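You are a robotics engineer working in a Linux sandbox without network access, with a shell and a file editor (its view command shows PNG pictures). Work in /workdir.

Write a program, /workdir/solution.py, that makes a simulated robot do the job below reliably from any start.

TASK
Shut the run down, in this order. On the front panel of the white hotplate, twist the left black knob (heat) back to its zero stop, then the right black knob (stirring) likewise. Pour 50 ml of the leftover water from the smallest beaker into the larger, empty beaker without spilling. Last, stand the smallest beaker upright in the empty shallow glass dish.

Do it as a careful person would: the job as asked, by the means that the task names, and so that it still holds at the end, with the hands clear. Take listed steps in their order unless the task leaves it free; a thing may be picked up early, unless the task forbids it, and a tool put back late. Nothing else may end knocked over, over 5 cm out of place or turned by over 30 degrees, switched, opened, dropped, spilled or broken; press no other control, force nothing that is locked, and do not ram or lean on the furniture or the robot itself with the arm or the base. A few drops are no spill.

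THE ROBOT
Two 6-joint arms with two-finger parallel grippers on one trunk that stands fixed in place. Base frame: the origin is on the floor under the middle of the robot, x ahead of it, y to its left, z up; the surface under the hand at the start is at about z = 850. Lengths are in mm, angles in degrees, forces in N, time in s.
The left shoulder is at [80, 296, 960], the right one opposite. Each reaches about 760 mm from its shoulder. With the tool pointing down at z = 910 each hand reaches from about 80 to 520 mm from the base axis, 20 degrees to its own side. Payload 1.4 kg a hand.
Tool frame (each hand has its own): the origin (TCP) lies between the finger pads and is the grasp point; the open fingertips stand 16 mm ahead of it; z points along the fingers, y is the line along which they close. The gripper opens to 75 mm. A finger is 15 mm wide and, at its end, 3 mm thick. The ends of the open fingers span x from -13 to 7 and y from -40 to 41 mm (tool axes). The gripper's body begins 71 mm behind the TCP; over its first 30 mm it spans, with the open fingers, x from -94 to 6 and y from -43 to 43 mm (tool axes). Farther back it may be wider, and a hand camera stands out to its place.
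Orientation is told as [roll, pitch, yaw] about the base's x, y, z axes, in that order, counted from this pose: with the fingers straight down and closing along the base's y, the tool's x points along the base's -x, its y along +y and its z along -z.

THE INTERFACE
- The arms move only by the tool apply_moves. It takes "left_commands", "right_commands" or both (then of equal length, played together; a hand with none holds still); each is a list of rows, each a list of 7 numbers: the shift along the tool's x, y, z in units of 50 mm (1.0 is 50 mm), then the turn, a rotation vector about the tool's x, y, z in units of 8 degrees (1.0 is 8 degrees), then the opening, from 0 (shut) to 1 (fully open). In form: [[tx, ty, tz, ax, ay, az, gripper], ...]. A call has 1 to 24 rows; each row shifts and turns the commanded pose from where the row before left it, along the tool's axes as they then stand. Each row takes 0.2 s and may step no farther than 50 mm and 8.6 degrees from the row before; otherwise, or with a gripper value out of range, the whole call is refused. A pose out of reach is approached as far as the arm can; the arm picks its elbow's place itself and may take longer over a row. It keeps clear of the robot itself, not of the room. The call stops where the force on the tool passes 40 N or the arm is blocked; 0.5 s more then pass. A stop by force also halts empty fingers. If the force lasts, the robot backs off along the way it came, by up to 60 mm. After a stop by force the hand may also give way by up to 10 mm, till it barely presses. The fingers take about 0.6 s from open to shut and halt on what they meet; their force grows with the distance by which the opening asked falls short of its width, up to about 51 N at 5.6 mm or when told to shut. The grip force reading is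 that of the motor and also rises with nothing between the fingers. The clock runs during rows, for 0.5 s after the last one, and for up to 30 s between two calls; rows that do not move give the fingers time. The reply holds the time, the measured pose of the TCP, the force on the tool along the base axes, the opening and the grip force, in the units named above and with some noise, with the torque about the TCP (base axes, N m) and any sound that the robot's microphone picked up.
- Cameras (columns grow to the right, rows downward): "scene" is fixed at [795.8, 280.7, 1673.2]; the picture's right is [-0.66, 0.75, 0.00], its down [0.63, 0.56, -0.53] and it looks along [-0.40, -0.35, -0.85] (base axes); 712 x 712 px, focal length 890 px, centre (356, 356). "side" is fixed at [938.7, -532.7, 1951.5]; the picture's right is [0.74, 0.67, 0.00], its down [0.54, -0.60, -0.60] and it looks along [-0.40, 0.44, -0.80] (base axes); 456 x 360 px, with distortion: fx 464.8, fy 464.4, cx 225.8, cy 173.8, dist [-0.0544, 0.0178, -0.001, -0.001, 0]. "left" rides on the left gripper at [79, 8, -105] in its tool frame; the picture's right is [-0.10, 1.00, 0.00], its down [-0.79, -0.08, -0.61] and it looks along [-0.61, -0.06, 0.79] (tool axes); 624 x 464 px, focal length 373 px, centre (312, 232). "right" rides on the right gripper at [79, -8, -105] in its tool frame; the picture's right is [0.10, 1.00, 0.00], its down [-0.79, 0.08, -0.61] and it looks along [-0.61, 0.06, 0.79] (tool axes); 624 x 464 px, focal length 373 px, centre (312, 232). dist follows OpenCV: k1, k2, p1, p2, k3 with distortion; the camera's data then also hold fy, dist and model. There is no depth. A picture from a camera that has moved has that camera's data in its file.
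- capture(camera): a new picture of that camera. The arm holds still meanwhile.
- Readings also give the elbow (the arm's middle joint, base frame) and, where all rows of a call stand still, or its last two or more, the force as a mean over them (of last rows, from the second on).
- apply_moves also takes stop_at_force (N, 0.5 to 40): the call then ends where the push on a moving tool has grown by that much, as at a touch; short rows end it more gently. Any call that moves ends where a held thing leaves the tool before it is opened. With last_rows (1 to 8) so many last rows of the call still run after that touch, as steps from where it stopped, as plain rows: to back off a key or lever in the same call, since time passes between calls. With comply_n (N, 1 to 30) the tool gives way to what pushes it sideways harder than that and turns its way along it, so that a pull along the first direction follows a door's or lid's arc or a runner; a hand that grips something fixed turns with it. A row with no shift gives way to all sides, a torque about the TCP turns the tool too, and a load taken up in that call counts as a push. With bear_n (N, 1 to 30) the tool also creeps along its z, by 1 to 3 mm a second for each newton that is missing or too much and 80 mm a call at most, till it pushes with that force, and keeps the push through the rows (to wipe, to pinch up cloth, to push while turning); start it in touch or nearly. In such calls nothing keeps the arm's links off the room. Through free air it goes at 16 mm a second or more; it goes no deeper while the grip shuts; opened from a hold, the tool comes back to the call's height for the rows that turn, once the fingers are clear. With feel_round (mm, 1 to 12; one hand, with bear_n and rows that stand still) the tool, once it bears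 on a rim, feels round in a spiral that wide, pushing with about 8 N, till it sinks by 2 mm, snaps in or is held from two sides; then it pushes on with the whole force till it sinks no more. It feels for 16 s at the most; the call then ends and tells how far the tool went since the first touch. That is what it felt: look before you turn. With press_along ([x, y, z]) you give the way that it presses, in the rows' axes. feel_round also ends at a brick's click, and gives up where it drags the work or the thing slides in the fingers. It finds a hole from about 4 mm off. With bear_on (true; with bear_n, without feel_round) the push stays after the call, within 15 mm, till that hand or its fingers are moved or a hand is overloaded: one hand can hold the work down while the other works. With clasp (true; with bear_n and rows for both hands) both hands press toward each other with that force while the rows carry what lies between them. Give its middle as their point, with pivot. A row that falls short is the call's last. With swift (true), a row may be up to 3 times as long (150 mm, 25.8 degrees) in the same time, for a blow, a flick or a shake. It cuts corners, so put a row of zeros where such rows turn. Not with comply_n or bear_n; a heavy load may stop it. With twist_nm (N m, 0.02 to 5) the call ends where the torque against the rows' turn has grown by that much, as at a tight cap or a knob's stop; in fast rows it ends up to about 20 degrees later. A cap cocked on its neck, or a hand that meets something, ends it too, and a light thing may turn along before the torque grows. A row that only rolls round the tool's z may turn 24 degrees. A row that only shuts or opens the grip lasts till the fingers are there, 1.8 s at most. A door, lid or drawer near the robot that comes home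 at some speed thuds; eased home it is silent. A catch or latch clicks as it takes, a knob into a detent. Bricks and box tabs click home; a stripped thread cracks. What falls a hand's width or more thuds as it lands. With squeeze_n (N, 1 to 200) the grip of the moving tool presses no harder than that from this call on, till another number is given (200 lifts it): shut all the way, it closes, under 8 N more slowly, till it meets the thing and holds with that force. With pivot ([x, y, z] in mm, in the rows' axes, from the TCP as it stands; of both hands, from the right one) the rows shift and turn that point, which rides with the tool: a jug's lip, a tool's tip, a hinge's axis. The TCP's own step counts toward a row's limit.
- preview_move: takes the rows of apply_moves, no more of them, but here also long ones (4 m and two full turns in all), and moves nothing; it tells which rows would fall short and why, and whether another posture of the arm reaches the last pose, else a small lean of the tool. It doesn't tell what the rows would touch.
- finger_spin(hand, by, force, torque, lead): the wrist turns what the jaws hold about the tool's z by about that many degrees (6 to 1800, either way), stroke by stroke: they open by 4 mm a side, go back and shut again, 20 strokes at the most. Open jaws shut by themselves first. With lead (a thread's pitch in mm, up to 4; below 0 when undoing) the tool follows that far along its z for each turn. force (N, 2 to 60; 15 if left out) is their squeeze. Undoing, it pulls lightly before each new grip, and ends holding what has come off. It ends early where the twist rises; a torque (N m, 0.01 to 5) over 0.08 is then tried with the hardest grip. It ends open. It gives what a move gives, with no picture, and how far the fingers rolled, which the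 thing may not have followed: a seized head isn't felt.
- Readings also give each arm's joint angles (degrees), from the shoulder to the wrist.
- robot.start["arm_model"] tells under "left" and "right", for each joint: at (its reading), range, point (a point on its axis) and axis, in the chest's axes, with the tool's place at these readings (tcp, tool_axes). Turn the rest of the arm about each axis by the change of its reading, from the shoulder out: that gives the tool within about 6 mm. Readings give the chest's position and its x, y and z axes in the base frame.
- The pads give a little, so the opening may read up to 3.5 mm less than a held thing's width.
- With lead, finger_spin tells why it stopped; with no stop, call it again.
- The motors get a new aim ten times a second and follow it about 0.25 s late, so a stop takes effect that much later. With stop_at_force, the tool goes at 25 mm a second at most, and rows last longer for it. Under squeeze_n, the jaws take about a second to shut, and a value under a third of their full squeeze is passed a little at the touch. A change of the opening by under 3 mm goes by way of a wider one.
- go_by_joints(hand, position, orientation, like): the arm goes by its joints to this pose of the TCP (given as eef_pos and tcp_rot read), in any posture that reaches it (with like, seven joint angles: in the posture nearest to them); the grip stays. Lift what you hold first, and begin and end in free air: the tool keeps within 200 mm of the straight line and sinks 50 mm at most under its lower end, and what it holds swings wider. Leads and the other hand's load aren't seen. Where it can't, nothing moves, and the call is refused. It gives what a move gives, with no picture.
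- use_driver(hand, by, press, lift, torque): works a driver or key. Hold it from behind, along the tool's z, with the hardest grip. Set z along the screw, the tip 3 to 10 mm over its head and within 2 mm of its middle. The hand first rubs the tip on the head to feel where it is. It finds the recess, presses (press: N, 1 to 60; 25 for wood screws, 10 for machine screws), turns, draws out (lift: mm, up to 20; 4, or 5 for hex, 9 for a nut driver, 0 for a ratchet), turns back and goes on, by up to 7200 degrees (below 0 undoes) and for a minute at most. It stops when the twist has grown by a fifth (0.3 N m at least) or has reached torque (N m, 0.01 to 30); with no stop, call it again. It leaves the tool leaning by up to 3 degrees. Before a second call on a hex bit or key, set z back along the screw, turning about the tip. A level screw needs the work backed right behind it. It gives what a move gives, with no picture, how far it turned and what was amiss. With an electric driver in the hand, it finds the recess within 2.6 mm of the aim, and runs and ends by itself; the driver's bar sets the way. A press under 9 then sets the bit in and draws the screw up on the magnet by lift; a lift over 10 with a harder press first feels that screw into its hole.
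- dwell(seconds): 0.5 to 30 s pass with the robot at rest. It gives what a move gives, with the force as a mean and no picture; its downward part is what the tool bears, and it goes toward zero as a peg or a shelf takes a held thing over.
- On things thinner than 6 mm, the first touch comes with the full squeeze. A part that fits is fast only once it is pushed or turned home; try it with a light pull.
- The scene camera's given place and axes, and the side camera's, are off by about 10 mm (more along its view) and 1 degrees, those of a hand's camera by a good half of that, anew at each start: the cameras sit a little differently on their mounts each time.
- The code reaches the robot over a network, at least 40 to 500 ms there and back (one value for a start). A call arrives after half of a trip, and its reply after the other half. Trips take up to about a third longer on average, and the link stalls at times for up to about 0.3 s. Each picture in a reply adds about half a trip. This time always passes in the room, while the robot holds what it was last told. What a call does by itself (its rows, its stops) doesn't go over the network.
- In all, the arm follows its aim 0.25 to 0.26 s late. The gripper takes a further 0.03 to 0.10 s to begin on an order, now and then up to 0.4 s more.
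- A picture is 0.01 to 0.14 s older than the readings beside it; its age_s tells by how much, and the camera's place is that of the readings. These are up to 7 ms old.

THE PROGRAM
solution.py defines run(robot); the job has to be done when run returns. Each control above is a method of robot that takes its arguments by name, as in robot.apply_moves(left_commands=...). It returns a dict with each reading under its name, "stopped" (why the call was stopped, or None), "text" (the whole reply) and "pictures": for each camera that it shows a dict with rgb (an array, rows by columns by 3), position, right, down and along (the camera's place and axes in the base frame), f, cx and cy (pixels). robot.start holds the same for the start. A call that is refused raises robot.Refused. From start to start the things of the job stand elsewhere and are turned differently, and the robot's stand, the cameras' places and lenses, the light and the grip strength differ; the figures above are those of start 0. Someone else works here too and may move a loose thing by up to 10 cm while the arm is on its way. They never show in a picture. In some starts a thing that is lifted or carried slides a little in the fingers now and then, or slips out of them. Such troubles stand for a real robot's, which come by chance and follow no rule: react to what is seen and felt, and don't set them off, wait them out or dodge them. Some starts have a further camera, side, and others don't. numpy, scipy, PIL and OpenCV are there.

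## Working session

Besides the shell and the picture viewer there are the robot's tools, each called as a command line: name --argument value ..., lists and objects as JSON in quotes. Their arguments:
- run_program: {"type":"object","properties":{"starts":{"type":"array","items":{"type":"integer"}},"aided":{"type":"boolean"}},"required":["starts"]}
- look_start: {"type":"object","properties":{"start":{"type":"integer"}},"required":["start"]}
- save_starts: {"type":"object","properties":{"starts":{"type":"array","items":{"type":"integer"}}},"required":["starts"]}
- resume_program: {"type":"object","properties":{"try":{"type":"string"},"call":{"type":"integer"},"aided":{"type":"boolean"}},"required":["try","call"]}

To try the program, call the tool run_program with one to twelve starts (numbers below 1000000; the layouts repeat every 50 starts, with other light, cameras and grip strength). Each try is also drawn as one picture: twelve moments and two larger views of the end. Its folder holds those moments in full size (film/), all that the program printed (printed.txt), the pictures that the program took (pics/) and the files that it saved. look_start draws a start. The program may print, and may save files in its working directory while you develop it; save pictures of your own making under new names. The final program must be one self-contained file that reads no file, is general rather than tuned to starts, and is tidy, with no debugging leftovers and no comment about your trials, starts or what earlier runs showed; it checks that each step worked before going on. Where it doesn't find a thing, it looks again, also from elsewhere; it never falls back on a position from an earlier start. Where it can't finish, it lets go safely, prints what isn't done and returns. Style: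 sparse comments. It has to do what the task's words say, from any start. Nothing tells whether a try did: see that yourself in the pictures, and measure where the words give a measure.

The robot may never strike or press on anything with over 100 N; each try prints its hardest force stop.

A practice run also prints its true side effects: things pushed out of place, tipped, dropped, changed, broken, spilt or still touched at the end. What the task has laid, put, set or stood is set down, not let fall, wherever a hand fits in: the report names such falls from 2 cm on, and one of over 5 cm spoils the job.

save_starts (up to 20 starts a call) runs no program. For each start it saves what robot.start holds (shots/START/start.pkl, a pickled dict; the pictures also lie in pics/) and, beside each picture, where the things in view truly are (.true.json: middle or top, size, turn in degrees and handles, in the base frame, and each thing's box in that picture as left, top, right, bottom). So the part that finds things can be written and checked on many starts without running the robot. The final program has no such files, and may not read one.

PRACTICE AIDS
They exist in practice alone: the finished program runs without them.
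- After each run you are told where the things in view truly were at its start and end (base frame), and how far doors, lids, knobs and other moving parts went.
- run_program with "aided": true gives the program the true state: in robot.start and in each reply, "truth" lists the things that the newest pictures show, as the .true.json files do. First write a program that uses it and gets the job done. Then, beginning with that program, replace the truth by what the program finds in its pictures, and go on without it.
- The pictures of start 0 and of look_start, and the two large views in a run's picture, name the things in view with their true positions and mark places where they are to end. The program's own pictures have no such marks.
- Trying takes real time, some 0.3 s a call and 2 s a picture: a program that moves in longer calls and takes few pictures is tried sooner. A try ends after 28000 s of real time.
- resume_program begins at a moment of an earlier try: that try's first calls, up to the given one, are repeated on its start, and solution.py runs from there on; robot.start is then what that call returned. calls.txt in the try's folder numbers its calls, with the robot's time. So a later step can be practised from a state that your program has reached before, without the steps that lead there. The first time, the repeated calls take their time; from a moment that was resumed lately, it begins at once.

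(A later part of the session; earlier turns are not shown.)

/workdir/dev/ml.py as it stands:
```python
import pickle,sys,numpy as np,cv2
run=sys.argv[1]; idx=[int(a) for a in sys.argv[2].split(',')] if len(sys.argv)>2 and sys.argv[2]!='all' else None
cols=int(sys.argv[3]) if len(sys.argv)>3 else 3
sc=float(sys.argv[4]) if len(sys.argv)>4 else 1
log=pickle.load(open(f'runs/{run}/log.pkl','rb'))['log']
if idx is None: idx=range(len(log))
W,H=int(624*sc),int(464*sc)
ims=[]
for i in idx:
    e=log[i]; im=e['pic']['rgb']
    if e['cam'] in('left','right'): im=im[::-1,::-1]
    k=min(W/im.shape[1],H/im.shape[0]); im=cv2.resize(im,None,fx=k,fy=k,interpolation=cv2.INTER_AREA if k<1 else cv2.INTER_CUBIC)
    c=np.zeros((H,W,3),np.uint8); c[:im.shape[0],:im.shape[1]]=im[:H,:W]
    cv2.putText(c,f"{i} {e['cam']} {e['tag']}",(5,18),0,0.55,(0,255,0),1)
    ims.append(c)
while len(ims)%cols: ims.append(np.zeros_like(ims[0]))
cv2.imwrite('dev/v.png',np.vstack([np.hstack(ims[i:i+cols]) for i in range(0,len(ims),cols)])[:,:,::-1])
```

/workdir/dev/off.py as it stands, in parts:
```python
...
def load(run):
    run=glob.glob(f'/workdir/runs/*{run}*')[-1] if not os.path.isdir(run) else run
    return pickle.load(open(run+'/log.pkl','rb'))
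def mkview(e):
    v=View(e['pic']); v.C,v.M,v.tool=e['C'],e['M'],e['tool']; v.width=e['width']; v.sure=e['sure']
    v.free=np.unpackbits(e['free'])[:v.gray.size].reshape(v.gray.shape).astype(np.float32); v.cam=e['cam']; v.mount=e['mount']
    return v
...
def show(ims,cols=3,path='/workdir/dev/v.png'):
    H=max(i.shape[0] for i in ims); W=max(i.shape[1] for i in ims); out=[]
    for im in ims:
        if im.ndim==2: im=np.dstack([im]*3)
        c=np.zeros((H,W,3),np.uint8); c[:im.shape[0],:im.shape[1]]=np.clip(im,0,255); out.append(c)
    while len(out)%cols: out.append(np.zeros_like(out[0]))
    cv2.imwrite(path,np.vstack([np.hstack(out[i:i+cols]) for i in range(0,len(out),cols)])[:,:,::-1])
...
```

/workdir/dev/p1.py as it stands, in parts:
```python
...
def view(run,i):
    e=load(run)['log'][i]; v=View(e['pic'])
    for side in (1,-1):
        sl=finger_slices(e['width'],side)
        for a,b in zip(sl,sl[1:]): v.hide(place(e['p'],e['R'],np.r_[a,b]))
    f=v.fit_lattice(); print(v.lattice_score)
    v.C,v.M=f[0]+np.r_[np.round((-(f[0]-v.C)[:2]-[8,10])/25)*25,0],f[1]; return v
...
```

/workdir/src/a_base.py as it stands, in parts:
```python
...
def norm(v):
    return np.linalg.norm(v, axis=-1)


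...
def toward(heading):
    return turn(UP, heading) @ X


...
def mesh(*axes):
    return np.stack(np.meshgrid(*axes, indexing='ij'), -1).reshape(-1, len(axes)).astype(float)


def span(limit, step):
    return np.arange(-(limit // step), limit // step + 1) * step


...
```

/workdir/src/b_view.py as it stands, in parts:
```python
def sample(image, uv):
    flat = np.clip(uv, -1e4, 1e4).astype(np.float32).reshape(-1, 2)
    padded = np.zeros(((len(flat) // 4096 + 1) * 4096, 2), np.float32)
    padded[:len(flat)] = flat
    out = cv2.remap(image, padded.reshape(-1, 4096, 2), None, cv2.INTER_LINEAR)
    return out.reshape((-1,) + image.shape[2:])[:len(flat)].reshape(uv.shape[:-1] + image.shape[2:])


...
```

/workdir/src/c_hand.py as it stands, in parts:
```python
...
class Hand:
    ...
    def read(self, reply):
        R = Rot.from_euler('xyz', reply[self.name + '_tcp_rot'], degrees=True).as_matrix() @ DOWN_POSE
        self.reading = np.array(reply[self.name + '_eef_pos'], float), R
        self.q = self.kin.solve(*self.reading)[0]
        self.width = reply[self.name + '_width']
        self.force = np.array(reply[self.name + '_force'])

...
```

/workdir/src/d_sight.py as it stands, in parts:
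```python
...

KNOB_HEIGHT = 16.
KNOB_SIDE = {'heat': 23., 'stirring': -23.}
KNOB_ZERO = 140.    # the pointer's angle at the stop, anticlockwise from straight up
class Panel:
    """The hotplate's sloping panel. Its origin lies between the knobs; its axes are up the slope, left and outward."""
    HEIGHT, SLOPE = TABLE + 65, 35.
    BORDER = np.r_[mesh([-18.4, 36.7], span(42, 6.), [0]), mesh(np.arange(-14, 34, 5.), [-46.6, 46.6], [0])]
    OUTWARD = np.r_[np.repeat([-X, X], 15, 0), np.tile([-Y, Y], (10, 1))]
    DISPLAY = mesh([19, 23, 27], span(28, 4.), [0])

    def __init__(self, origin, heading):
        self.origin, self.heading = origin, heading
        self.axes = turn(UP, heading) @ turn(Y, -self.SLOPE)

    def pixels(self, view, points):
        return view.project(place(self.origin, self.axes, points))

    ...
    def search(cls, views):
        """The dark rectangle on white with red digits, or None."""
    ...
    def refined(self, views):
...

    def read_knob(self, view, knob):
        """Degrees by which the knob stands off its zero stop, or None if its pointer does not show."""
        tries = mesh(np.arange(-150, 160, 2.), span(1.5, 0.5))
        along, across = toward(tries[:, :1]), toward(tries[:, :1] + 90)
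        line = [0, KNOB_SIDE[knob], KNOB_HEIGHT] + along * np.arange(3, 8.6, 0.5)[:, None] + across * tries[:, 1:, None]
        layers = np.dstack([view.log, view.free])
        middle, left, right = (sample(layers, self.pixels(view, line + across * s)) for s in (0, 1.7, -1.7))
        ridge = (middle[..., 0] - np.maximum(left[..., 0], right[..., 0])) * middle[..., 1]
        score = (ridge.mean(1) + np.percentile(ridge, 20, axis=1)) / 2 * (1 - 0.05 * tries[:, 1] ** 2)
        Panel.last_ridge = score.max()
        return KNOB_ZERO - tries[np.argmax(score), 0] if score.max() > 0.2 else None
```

View /workdir/start0/pics/000_scene.png

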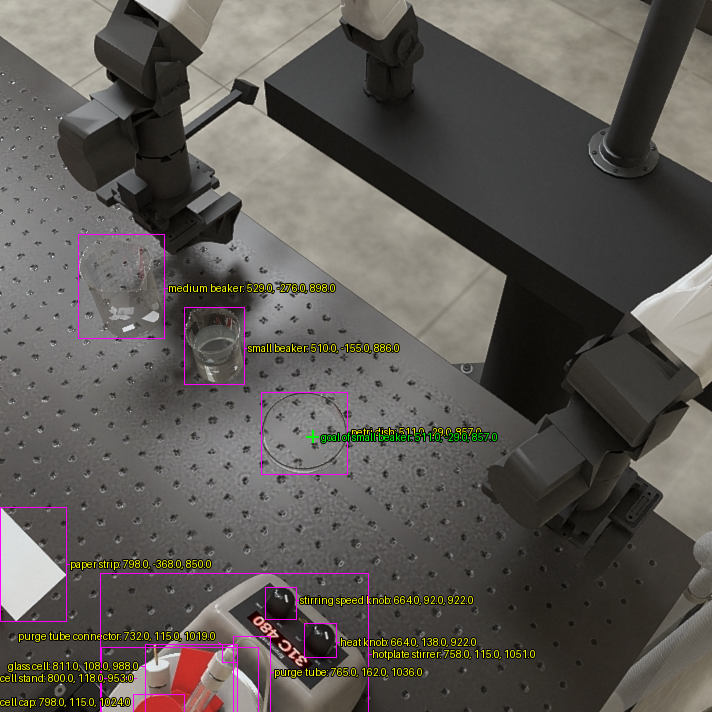

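```bash
cd /workdir && cat dev/e3.py dev/e4.py dev/t7.py dev/t8.py; python - <<'E'
import pickle
for r in ('004_start0','005_start0'):
    L=pickle.load(open(f'runs/{r}/log.pkl','rb'))['log']
    print(r,[(i,e['cam'],e['tag']) for i,e in enumerate(L)])
    print(L[0].keys())
E
tail -30 runs/005_start0/printed.txt | cut -c1-200
```

```text
def run(robot):
    A = Arm(robot, 'right')
    def look(tag, cam=None):
        snap(robot, A, cam, tag=tag)
        t = {t['name']: t for t in LOG[-1]['truth']}
        print(tag, t.get('small beaker'), t.get('medium beaker', {}).get('centre'))
        return t
    T = look('at')
    sb = np.array(T['small beaker']['centre']); mb = np.array([529., -276, 898])
    h = 17.9; f = turn(UP, h)[:, 0]; s = turn(UP, h)[:, 1]
    A.hold(0., n=8, squeeze_n=20)
    T = look('held')
    sb = np.array(T['small beaker']['centre'])
    p0, R0 = A.cp.copy(), A.cR.copy()
    A.line(A.cp + [0, 0, 30], step=10)
    look('lifted')
    A.line(p0 + [0, 0, 115], step=20)
    u = unit(s * np.cos(np.radians(15)) + f * np.sin(np.radians(15)))
    lip = sb + [0, 0, 35] + u * 26
    ax = np.cross(UP, u)
    def pose(th):
        S = turn(ax, th)
        z = 946 + max(22, 85 * np.cos(np.radians(th)) ** 2)
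        target = np.array([*(mb - 12 * u)[:2], z])
        return target + S @ (p0 - lip), S @ R0
    A.line(*pose(0), step=20); look('0')
    prev = 0
    for th in (25, 35, 40, 45, 50, 55, 60, 65, 70):
        A.follow([pose(t) for t in np.linspace(prev, th, 6)[1:]]); prev = th
        look(str(th) + ' flow')
        r = robot.dwell(seconds=2); A.read(r); print([l for l in r['text'].split('\n') if 'sound' in l or 'hear' in l])
        look(str(th))
        if th == 60: look('60', 'scene'); look('60', 'side')
    A.follow([pose(t) for t in np.linspace(prev, 0, 15)[1:]])
    look('back'); look('back', 'scene')
    A.line(p0 + [0, 0, 115], step=20); look('back')
    A.line(p0 + [0, 0, 10], step=20); look('low')
    A.line(p0 + [0, 0, -2], step=4); look('down')
    A.hold(1.); look('open')
    A.line(p0 - f * 90 + [0, 0, 5]); look('away')
    A.line([420, -280, 895], aim(3, 40)); look('medium')
    A.line([470, -280, 885], aim(3, 42)); look('medium')
    save(robot)

VERB = False
def run(robot):
    L, Rt = Arm(robot, 'left'), Arm(robot, 'right')
    rng = np.random.default_rng(int(L.p[0] * 10))
    home = {}
    for a in (L, Rt):
        a.line(a.cp * [1, 1, 0] + [0, 0, 990]); snap(robot, a, tag='up')
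    home = {'left': (np.array([330, 210, 1060.]), aim(-18, 55)), 'right': (np.array([330, -300, 1060.]), aim(0, 55))}
    for a in (L, Rt): a.line(*home[a.name])
    for a in (L, Rt):
        sg = 1 if a.name == 'left' else -1
        a.line([430, 60 * sg, 1060], aim(-33 * sg if sg < 0 else -33, 30))
        for g in (0., 0.4, 1.):
            a.hold(g); snap(robot, a, tag='fingers')
        n = 0
        while n < 14:
            p = np.array([rng.uniform(370, 520), sg * rng.uniform(-80, 130), rng.uniform(1000, 1080)])
            h = np.degrees(np.arctan2(p[1] - 300 * sg, p[0] - 60))
            R = aim(h + rng.uniform(-35, 35), rng.uniform(35, 80), rng.uniform(-70, 70))
            view = R @ [-0.61, 0, 0.79]
            if view[2] > -0.15: continue
            rv = rotvec(a.cR.T @ R)
            ok = True
            for s in np.linspace(0.1, 1, 10):
                pp, RR = a.cp + (p - a.cp) * s, a.cR @ Rot.from_rotvec(rv * s, degrees=True).as_matrix()
                q, m, pts = a.kin.solve(pp, RR)
                cam = pp + RR @ [79, 0, -105]
                if m < 3 or cam[2] < 990 or pts[3][1] * sg > 200 or pts[3][1] * sg < -100 or cam[1] * sg > 220 or cam[1] * sg < -130: ok = False
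            if not ok: continue
            a.line(p, R); snap(robot, a, tag='cal'); n += 1
        a.line([420, 120 * sg, 1060], aim(-25 * sg, 55))
        a.line(*home[a.name]); snap(robot, a, tag='home')
    snap(robot, a, 'scene')
    save(robot)
import sys,pickle,glob,json
exec(open('dev/kin.py').read())
np.set_printoptions(precision=1,suppress=True,linewidth=190)
d=pickle.load(open('shots/0/start.pkl','rb'))
K={h:Kinematics(d['arm_model'][h],np.array(d['chest position'])) for h in('left','right')}
R0=aim(0,55); n=-R0[:,2]
rolls=np.arange(-105,106,15)
for piv in ([719,92,915],[719,192,915],[669,92,915],[669,192,915],[619,142,915]):
    print(piv,'roll',rolls)
    for b in (0,10,20,25,30,35):
        m=[K['left'].solve(piv+n*20,R0@turn(UP,r)@turn([0,1,0],-b))[1] for r in rolls]
        print('  beta',b,np.round(m).astype(int))
print(to_rpy(R0@turn([0,1,0],-20)))
def ok(h,p,z,dip=42):
    hd=np.degrees(np.arctan2(p[1]-K[h].point[0][1],p[0]-60))
    return K[h].solve([p[0],p[1],z],aim(hd,dip))[1]
for s in range(40):
    T={}
    for f in glob.glob(f'shots/{s}/pics/*.true.json'):
        for t in json.load(open(f))['things']: T.setdefault(t['name'],t)
    sb,mb,pd=[T[k]['centre'] for k in('small beaker','medium beaker','petri dish')]
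    print(s,[(h[0],[int(ok(h,sb,892)),int(ok(h,mb,1000)),int(ok(h,pd,910))]) for h in K],end=' | ' if s%2==0 else '\n')
import sys,pickle,glob,json
exec(open('dev/kin.py').read())
np.set_printoptions(precision=2,suppress=True,linewidth=190)
for run in sorted(glob.glob('runs/006*'))+['runs/005_start0']:
    D=pickle.load(open(f'{run}/log.pkl','rb'))
    for h in('left','right'):
        K=Kinematics(D['start']['arm_model'][h],np.array(D['start']['chest position'])) if 'arm_model' in D['start'] else K
        E=[e for e in D['log'] if e['cam']==h]
        rows=[]
        for a,b in zip(E,E[1:]):
            if np.allclose(a['cp'],b['cp']): continue
            s=0.85; R=a['cR']@Rot.from_rotvec(rotvec(a['cR'].T@b['cR'])*s,degrees=True).as_matrix()
            qc=K.solve(b['cp'],b['cR'])[0]; qp=K.solve(a['cp']+(b['cp']-a['cp'])*s,R)[0]
            rows.append(np.r_[qc-qp,b['q']-qc])
        if not rows: continue
        rows=np.array(rows)
        o=[]
        for j in range(6):
            p=rows[rows[:,j]>0.3,6+j]; m=rows[rows[:,j]<-0.3,6+j]
            o.append('%5.2f±%.2f/%5.2f±%.2f'%(p.mean() if len(p) else 0,p.std() if len(p) else 0,m.mean() if len(m) else 0,m.std() if len(m) else 0))
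        print(run[9:],h[0],' | '.join(o))
        if '005' in run or ('t4' in run and h=='right'): print(rows)
004_start0 [(0, 'left', 'up'), (1, 'right', 'up'), (2, 'left', 'survey'), (3, 'left', 'survey'), (4, 'left', 'knob'), (5, 'left', 'knob'), (6, 'left', 'knob'), (7, 'left', 'knob half'), (8, 'left', 'knob shut'), (9, 'scene', ''), (10, 'side', ''), (11, 'right', 'survey'), (12, 'right', 'survey'), (13, 'right', 'other'), (14, 'right', 'other'), (15, 'left', 'survey'), (16, 'right', 'pre'), (17, 'right', 'pre'), (18, 'right', 'pre'), (19, 'right', 'at'), (20, 'scene', '')]
dict_keys(['tag', 'cam', 'hand', 'pic', 'p', 'R', 'q', 'width', 'truth', 'cp', 'cR'])
005_start0 [(0, 'right', 'at'), (1, 'right', 'held'), (2, 'right', 'lifted'), (3, 'right', '0'), (4, 'right', '25 flow'), (5, 'right', '25'), (6, 'right', '35 flow'), (7, 'right', '35'), (8, 'right', '40 flow'), (9, 'right', '40'), (10, 'right', '45 flow'), (11, 'right', '45'), (12, 'right', '50 flow'), (13, 'right', '50'), (14, 'right', '55 flow'), (15, 'right', '55'), (16, 'right', '60 flow'), (17, 'right', '60'), (18, 'scene', '60'), (19, 'side', '60'), (20, 'right', '65 flow'), (21, 'right', '65'), (22, 'right', '70 flow'), (23, 'right', '70'), (24, 'right', 'back'), (25, 'scene', 'back'), (26, 'right', 'back'), (27, 'right', 'low'), (28, 'right', 'down'), (29, 'right', 'open'), (30, 'right', 'away'), (31, 'right', 'medium'), (32, 'right', 'medium')]
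dict_keys(['tag', 'cam', 'hand', 'pic', 'p', 'R', 'q', 'width', 'truth', 'cp', 'cR'])
60 flow {'name': 'small beaker', 'centre': [531.0, -346.0, 974.0], 'size': [56.0, 54.0, 71.0], 'yaw': -108.0, 'tilt': 59, 'foot_top_z': [927.0, 1020.0]} [529.0, -276.0, 898.0]
[]
60 {'name': 'small beaker', 'centre': [531.0, -346.0, 973.0], 'size': [56.0, 54.0, 71.0], 'yaw': -107.0, 'tilt': 59, 'foot_top_z': [927.0, 1019.0]} [529.0, -276.0, 898.0]
60 {'name': 'small beaker', 'centre': [531.0, -346.0, 973.0], 'size': [56.0, 54.0, 71.0], 'yaw': -107.0, 'tilt': 59, 'foot_top_z': [927.0, 1019.0]} [529.0, -276.0, 898.0]
60 {'name': 'small beaker', 'centre': [531.0, -346.0, 973.0], 'size': [56.0, 54.0, 71.0], 'yaw': -107.0, 'tilt': 59, 'foot_top_z': [927.0, 1019.0]} [529.0, -276.0, 898.0]
right t 73.8 cmd [ 526.2 -326.9  985.3] [-62.6 -10.2  54.2] err [ 0.8 -0.2 -3.8] [0.4 1.1 0.3] q [ 12.7  14.4 113.9  -2.  127.1 -55. ] F [ 0.4 -0.9  2.5] w 53.3 19.5
65 flow {'name': 'small beaker', 'centre': [532.0, -345.0, 980.0], 'size': [56.0, 54.0, 71.0], 'yaw': -111.0, 'tilt': 64, 'foot_top_z': [935.0, 1024.0]} [529.0, -276.0, 898.0]
[]
65 {'name': 'small beaker', 'centre': [532.0, -345.0, 979.0], 'size': [56.0, 54.0, 71.0], 'yaw': -110.0, 'tilt': 64, 'foot_top_z': [934.0, 1024.0]} [529.0, -276.0, 898.0]
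right t 78.1 cmd [ 526.1 -325.3  988.6] [-65.7  -6.3  54.6] err [ 1.2 -0.7 -3.2] [0.4 0.8 0.3] q [ 13.9  15.2 115.1  -6.3 130.9 -59.4] F [1.6 0.7 1.2] w 53.3 19.1
70 flow {'name': 'small beaker', 'centre': [532.0, -346.0, 985.0], 'size': [56.0, 54.0, 71.0], 'yaw': -116.0, 'tilt': 69, 'foot_top_z': [942.0, 1028.0]} [529.0, -276.0, 898.0]
[]
70 {'name': 'small beaker', 'centre': [532.0, -346.0, 985.0], 'size': [56.0, 54.0, 71.0], 'yaw': -116.0, 'tilt': 69, 'foot_top_z': [942.0, 1028.0]} [529.0, -276.0, 898.0]
right t 84.2 cmd [ 525.8 -320.3 1003.2] [  0.3 -50.4  17.8] err [-3.9  0.1 -5.5] [-0.6  1.6 -0.2] q [ -7.6  10.9  99.1  24.2  71.1 -17.3] F [-3.8  1.5 -2.1] w 53.3 18.4
back {'name': 'small beaker', 'centre': [528.0, -319.0, 989.0], 'size': [56.0, 54.0, 71.0], 'yaw': -96.0, 'tilt': 1, 'foot_top_z': [953.0, 1025.0]} [529.0, -276.0, 898.0]
back {'name': 'small beaker', 'centre': [528.0, -319.0, 989.0], 'size': [56.0, 54.0, 71.0], 'yaw': -96.0, 'tilt': 1, 'foot_top_z': [953.0, 1025.0]} [529.0, -276.0, 898.0]
right t 86.8 cmd [ 502.9 -155.3 1008.2] [  0.3 -50.4  17.8] err [-3.  -2.8 -6.8] [-0.7  1.7  0.1] q [ 17.7   8.8 101.3  21.3  89.6  -0.3] F [-6.9 -2.9 -3.8] w 53.3 18.9
back {'name': 'small beaker', 'centre': [506.0, -153.0, 992.0], 'size': [56.0, 54.0, 71.0], 'yaw': -95.0, 'tilt': 1, 'foot_top_z': [956.0, 1028.0]} [529.0, -276.0, 898.0]
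right t 88.6 cmd [ 502.9 -155.3  903.2] [  0.3 -50.4  17.8] err [-0.8 -2.5 -0.7] [-0.5  1.1  0.1] q [ 17.7  15.4 117.1  -1.8  89.6  -0.2] F [1.1 0.2 1.8] w 53.3 19.2
low {'name': 'small beaker', 'centre': [508.0, -152.0, 894.0], 'size': [56.0, 54.0, 71.0], 'yaw': -95.0, 'tilt': 1, 'foot_top_z': [858.0, 930.0]} [529.0, -276.0, 898.0]
right t 89.9 cmd [ 502.9 -155.3  891.2] [  0.3 -50.4  17.8] err [ 1.6 -1.   2.9] [-0.2  0.3  0.1] q [ 17.8  16.6 118.3  -4.9  89.7  -0.2] F [-0.5 -1.2  2.3] w 53.3 18.8
down {'name': 'small beaker', 'centre': [511.0, -151.0, 886.0], 'size': [56.0, 54.0, 71.0], 'yaw': -95.0, 'tilt': 2, 'foot_top_z': [849.0, 923.0]} [529.0, -276.0, 898.0]
right t 91.5 cmd [ 502.9 -155.3  891.2] [  0.3 -50.4  17.8] err [ 1.7 -1.3  2.8] [-0.2  0.3  0. ] q [ 17.8  16.6 118.3  -4.9  89.7  -0.2] F [ 0.5 -0.2  1.5] w 75.0 0.1
open {'name': 'small beaker', 'centre': [512.0, -151.0, 886.0], 'size': [56.0, 54.0, 71.0], 'yaw': -95.0, 'tilt': 0, 'foot_top_z': [850.0, 921.0]} [529.0, -276.0, 898.0]
right t 93.0 cmd [ 417.3 -183.   898.2] [  0.3 -50.4  17.8] err [ 5.7 -0.2  0.9] [-0.1 -0.1 -0.1] q [ 17.8  -1.6 138.5  -7.5  89.8  -0.1] F [ 5.7  1.  -0.1] w 75.0 0.0
away {'name': 'small beaker', 'centre': [512.0, -151.0, 886.0], 'size': [56.0, 54.0, 71.0], 'yaw': -95.0, 'tilt': 0, 'foot_top_z': [850.0, 921.0]} [529.0, -276.0, 898.0]
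right t 94.5 cmd [ 420. -280.  895.] [  0. -50.   3.] err [ 3.4 -0.3 -1.5] [-0.3  0.2 -0.4] q [  3.4  -4.4 142.2  -7.6  90.8   0.3] F [ 0.1 -0.6 -2.3] w 75.0 0.1
medium {'name': 'small beaker', 'centre': [512.0, -151.0, 886.0], 'size': [56.0, 54.0, 71.0], 'yaw': -95.0, 'tilt': 0, 'foot_top_z': [850.0, 921.0]} [529.0, -276.0, 898.0]
right t 95.6 cmd [ 470. -280.  885.] [  0. -48.   3.] err [-0.7 -0.8 -1.3] [-0.3  0.1 -0.3] q [  2.8   7.4 131.3  -6.5  90.2  -0.1] F [-2.9 -0.6  2.8] w 75.0 0.1
medium {'name': 'small beaker', 'centre': [512.0, -151.0, 886.0], 'size': [56.0, 54.0, 71.0], 'yaw': -95.0, 'tilt': 0, 'foot_top_z': [850.0, 921.0]} [529.0, -276.0, 898.0]
```

```bash
cd /workdir && python dev/ml.py 005_start0 1,3,9,16,23,24,26,30,18 3 0.9
```

```text
(no output)
```

View /workdir/dev/v.png

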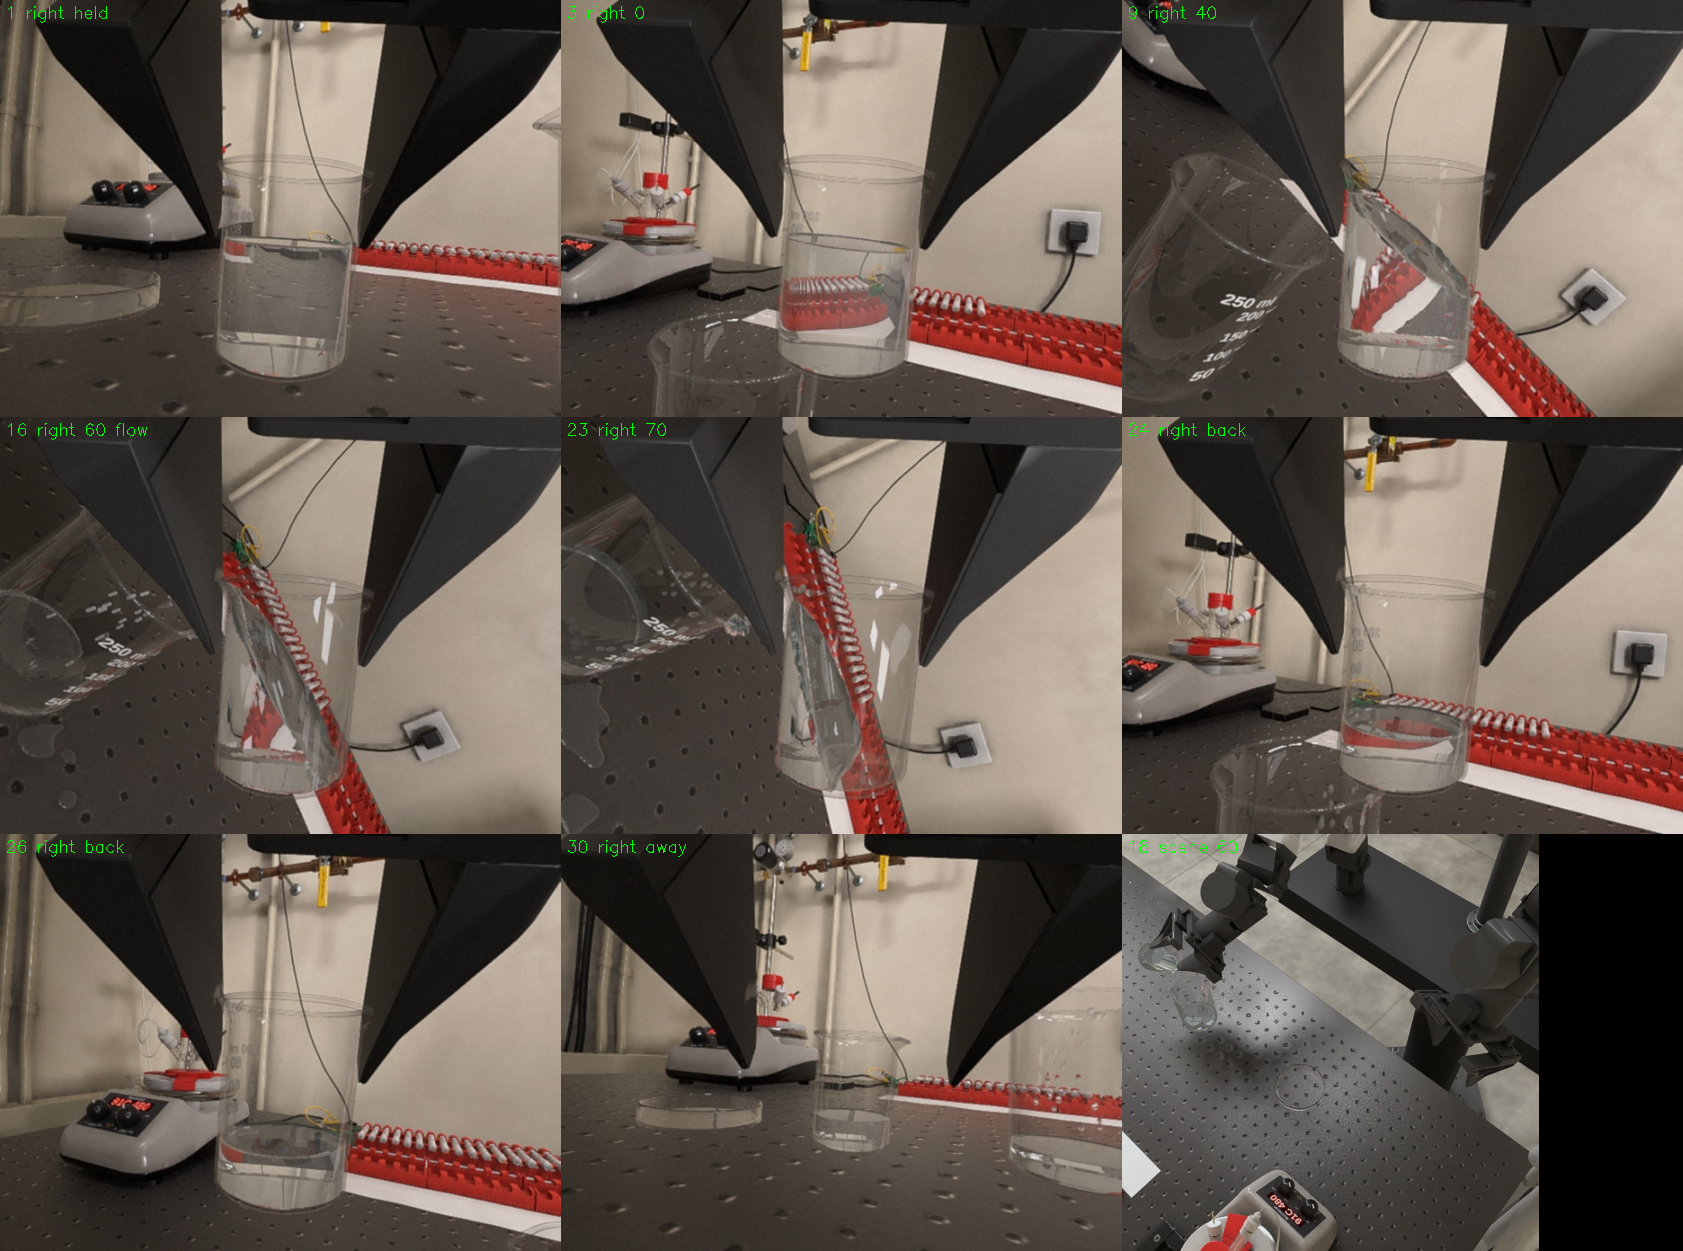

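```bash
cd /workdir && python - <<'E'
import re
s=open('src/d_sight.py').read()
i=s.index("    def read_knob(self, view, knob):")
s=s[:i]+'''    def read_knob(self, view, knob):
        """Degrees by which the knob stands off its zero stop, or None if its pointer does not show."""
        tries = mesh(np.arange(-150, 170, 2.), span(3.6, 0.3), span(2, 1.))
        along, across = toward(tries[:, :1]), toward(tries[:, :1] + 90)
        middle = [0, KNOB_SIDE[knob], KNOB_HEIGHT] + along * (5.5 + tries[:, 2:, None]) + across * tries[:, 1:2, None]
        line, layers = middle + along * span(3, 0.5)[:, None], np.dstack([view.log, view.free])
        band = [sample(layers, self.pixels(view, line + across * s)) for s in (-0.5, 0.5, -1.5, 1.5)]
        ridge = (np.minimum(band[0], band[1]) - np.maximum(band[2], band[3]))[..., 0] * band[0][..., 1]
        score = (ridge.mean(1) + np.percentile(ridge, 20, axis=1)) / 2 * (1 - 0.008 * norm(tries[:, 1:]) ** 2)
        Panel.last_ridge = score.max()
        return KNOB_ZERO - tries[np.argmax(score), 0] if score.max() > 0.15 else None
'''
s=s.replace("KNOB_HEIGHT = 16.","KNOB_HEIGHT = 19.")
s=s.replace("BORDER = np.r_[mesh([-18.4, 36.7], span(42, 6.), [0]), mesh(np.arange(-14, 34, 5.), [-46.6, 46.6], [0])]","BORDER = np.r_[mesh([-18.6, 36.9], span(42, 6.), [0]), mesh(np.arange(-14, 34, 5.), [-46.8, 46.8], [0])]")
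open('src/d_sight.py','w').write(s)
E
cat > dev/p2.py <<'E'
exec(open('dev/off.py').read())
for run in sys.argv[1:]:
    D=load(run); L=D['log']
    vs=[(i,mkview(e),e['truth']) for i,e in enumerate(L) if 'C' in e and e['cam']=='left']
    p0=Panel.search([v for _,v,_ in vs[:2]])
    ps=[p0.refined([v]) or p0 for _,v,_ in vs]
    for h in (18,19,20):
        KNOB_HEIGHT=h; out=[];rd=[]
        t=time.time()
        for (i,v,T),p in zip(vs,ps):
            for k,n in (('heat','heat knob'),('stirring','stirring speed knob')):
                a=p.read_knob(v,k); out.append(np.nan if a is None else a-T.get(n,{}).get('now',90)); rd.append(Panel.last_ridge)
        print(h,np.nan_to_num(np.array(out),nan=999).round(0).astype(int), np.nanmedian(np.abs(out)),time.time()-t)
    print(np.round(np.array(rd)*100).astype(int))
E
python dev/p2.py 008_start52 007_start50 007_start58
```

```text
18 [  2 999   2  -2   0   0   2   0   0  -2   2  -2  -2   2   2  -2   4  -2   2   2   0   2   2   0   0   0   0   0   0  -2  -2  -2   0   2   0   2   0   0   0   2] 2.0 4.200125694274902
19 [  2 999   0  -2  -4   0   2  -2   0  -4   0   0  -2   2   0  -2   0  -4   0   0   0   0   0  -2   0   0   0   0   0   0  -2  -2   0   2  -2   2   0   0   0   2] 0.0 4.263060092926025
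20 [  2 999   2  -6  -2   0   0   0   0  -4   0  -2  -2   2   0  -4   0   0   0   2   2   2   2   0   0   2   0   0   0  -2  -2  -2   0   0  -2   2   2   2   2   0] 2.0 3.587233781814575
[ 42   0  32  28  29  31 101  80  86  20  54  19 104 105 113  38 100  33  99  43  97  50  94  52 117  97 106  86 105  70  53 102 115 106 104 104 105 109 105  96]
18 [  4   6 999   2   2   0  -2   0] 2.0 0.8576335906982422
19 [  4   4 999   0   0   0  -2   2] 2.0 0.861262321472168
20 [  4   4 999   0   2  -2  -2   2] 2.0 0.8683562278747559
[26 29  0 35 57 45 66 58]
18 [  2   2   2 999 999   4 999  24] 2.0 0.6321463584899902
19 [  4   0   2 999 999   4 999  52] 4.0 0.6238579750061035
20 [  4   0   2 999 999   2 999  54] 2.0 0.6372342109680176
[37 29 50  0  0 55  0 20]
```

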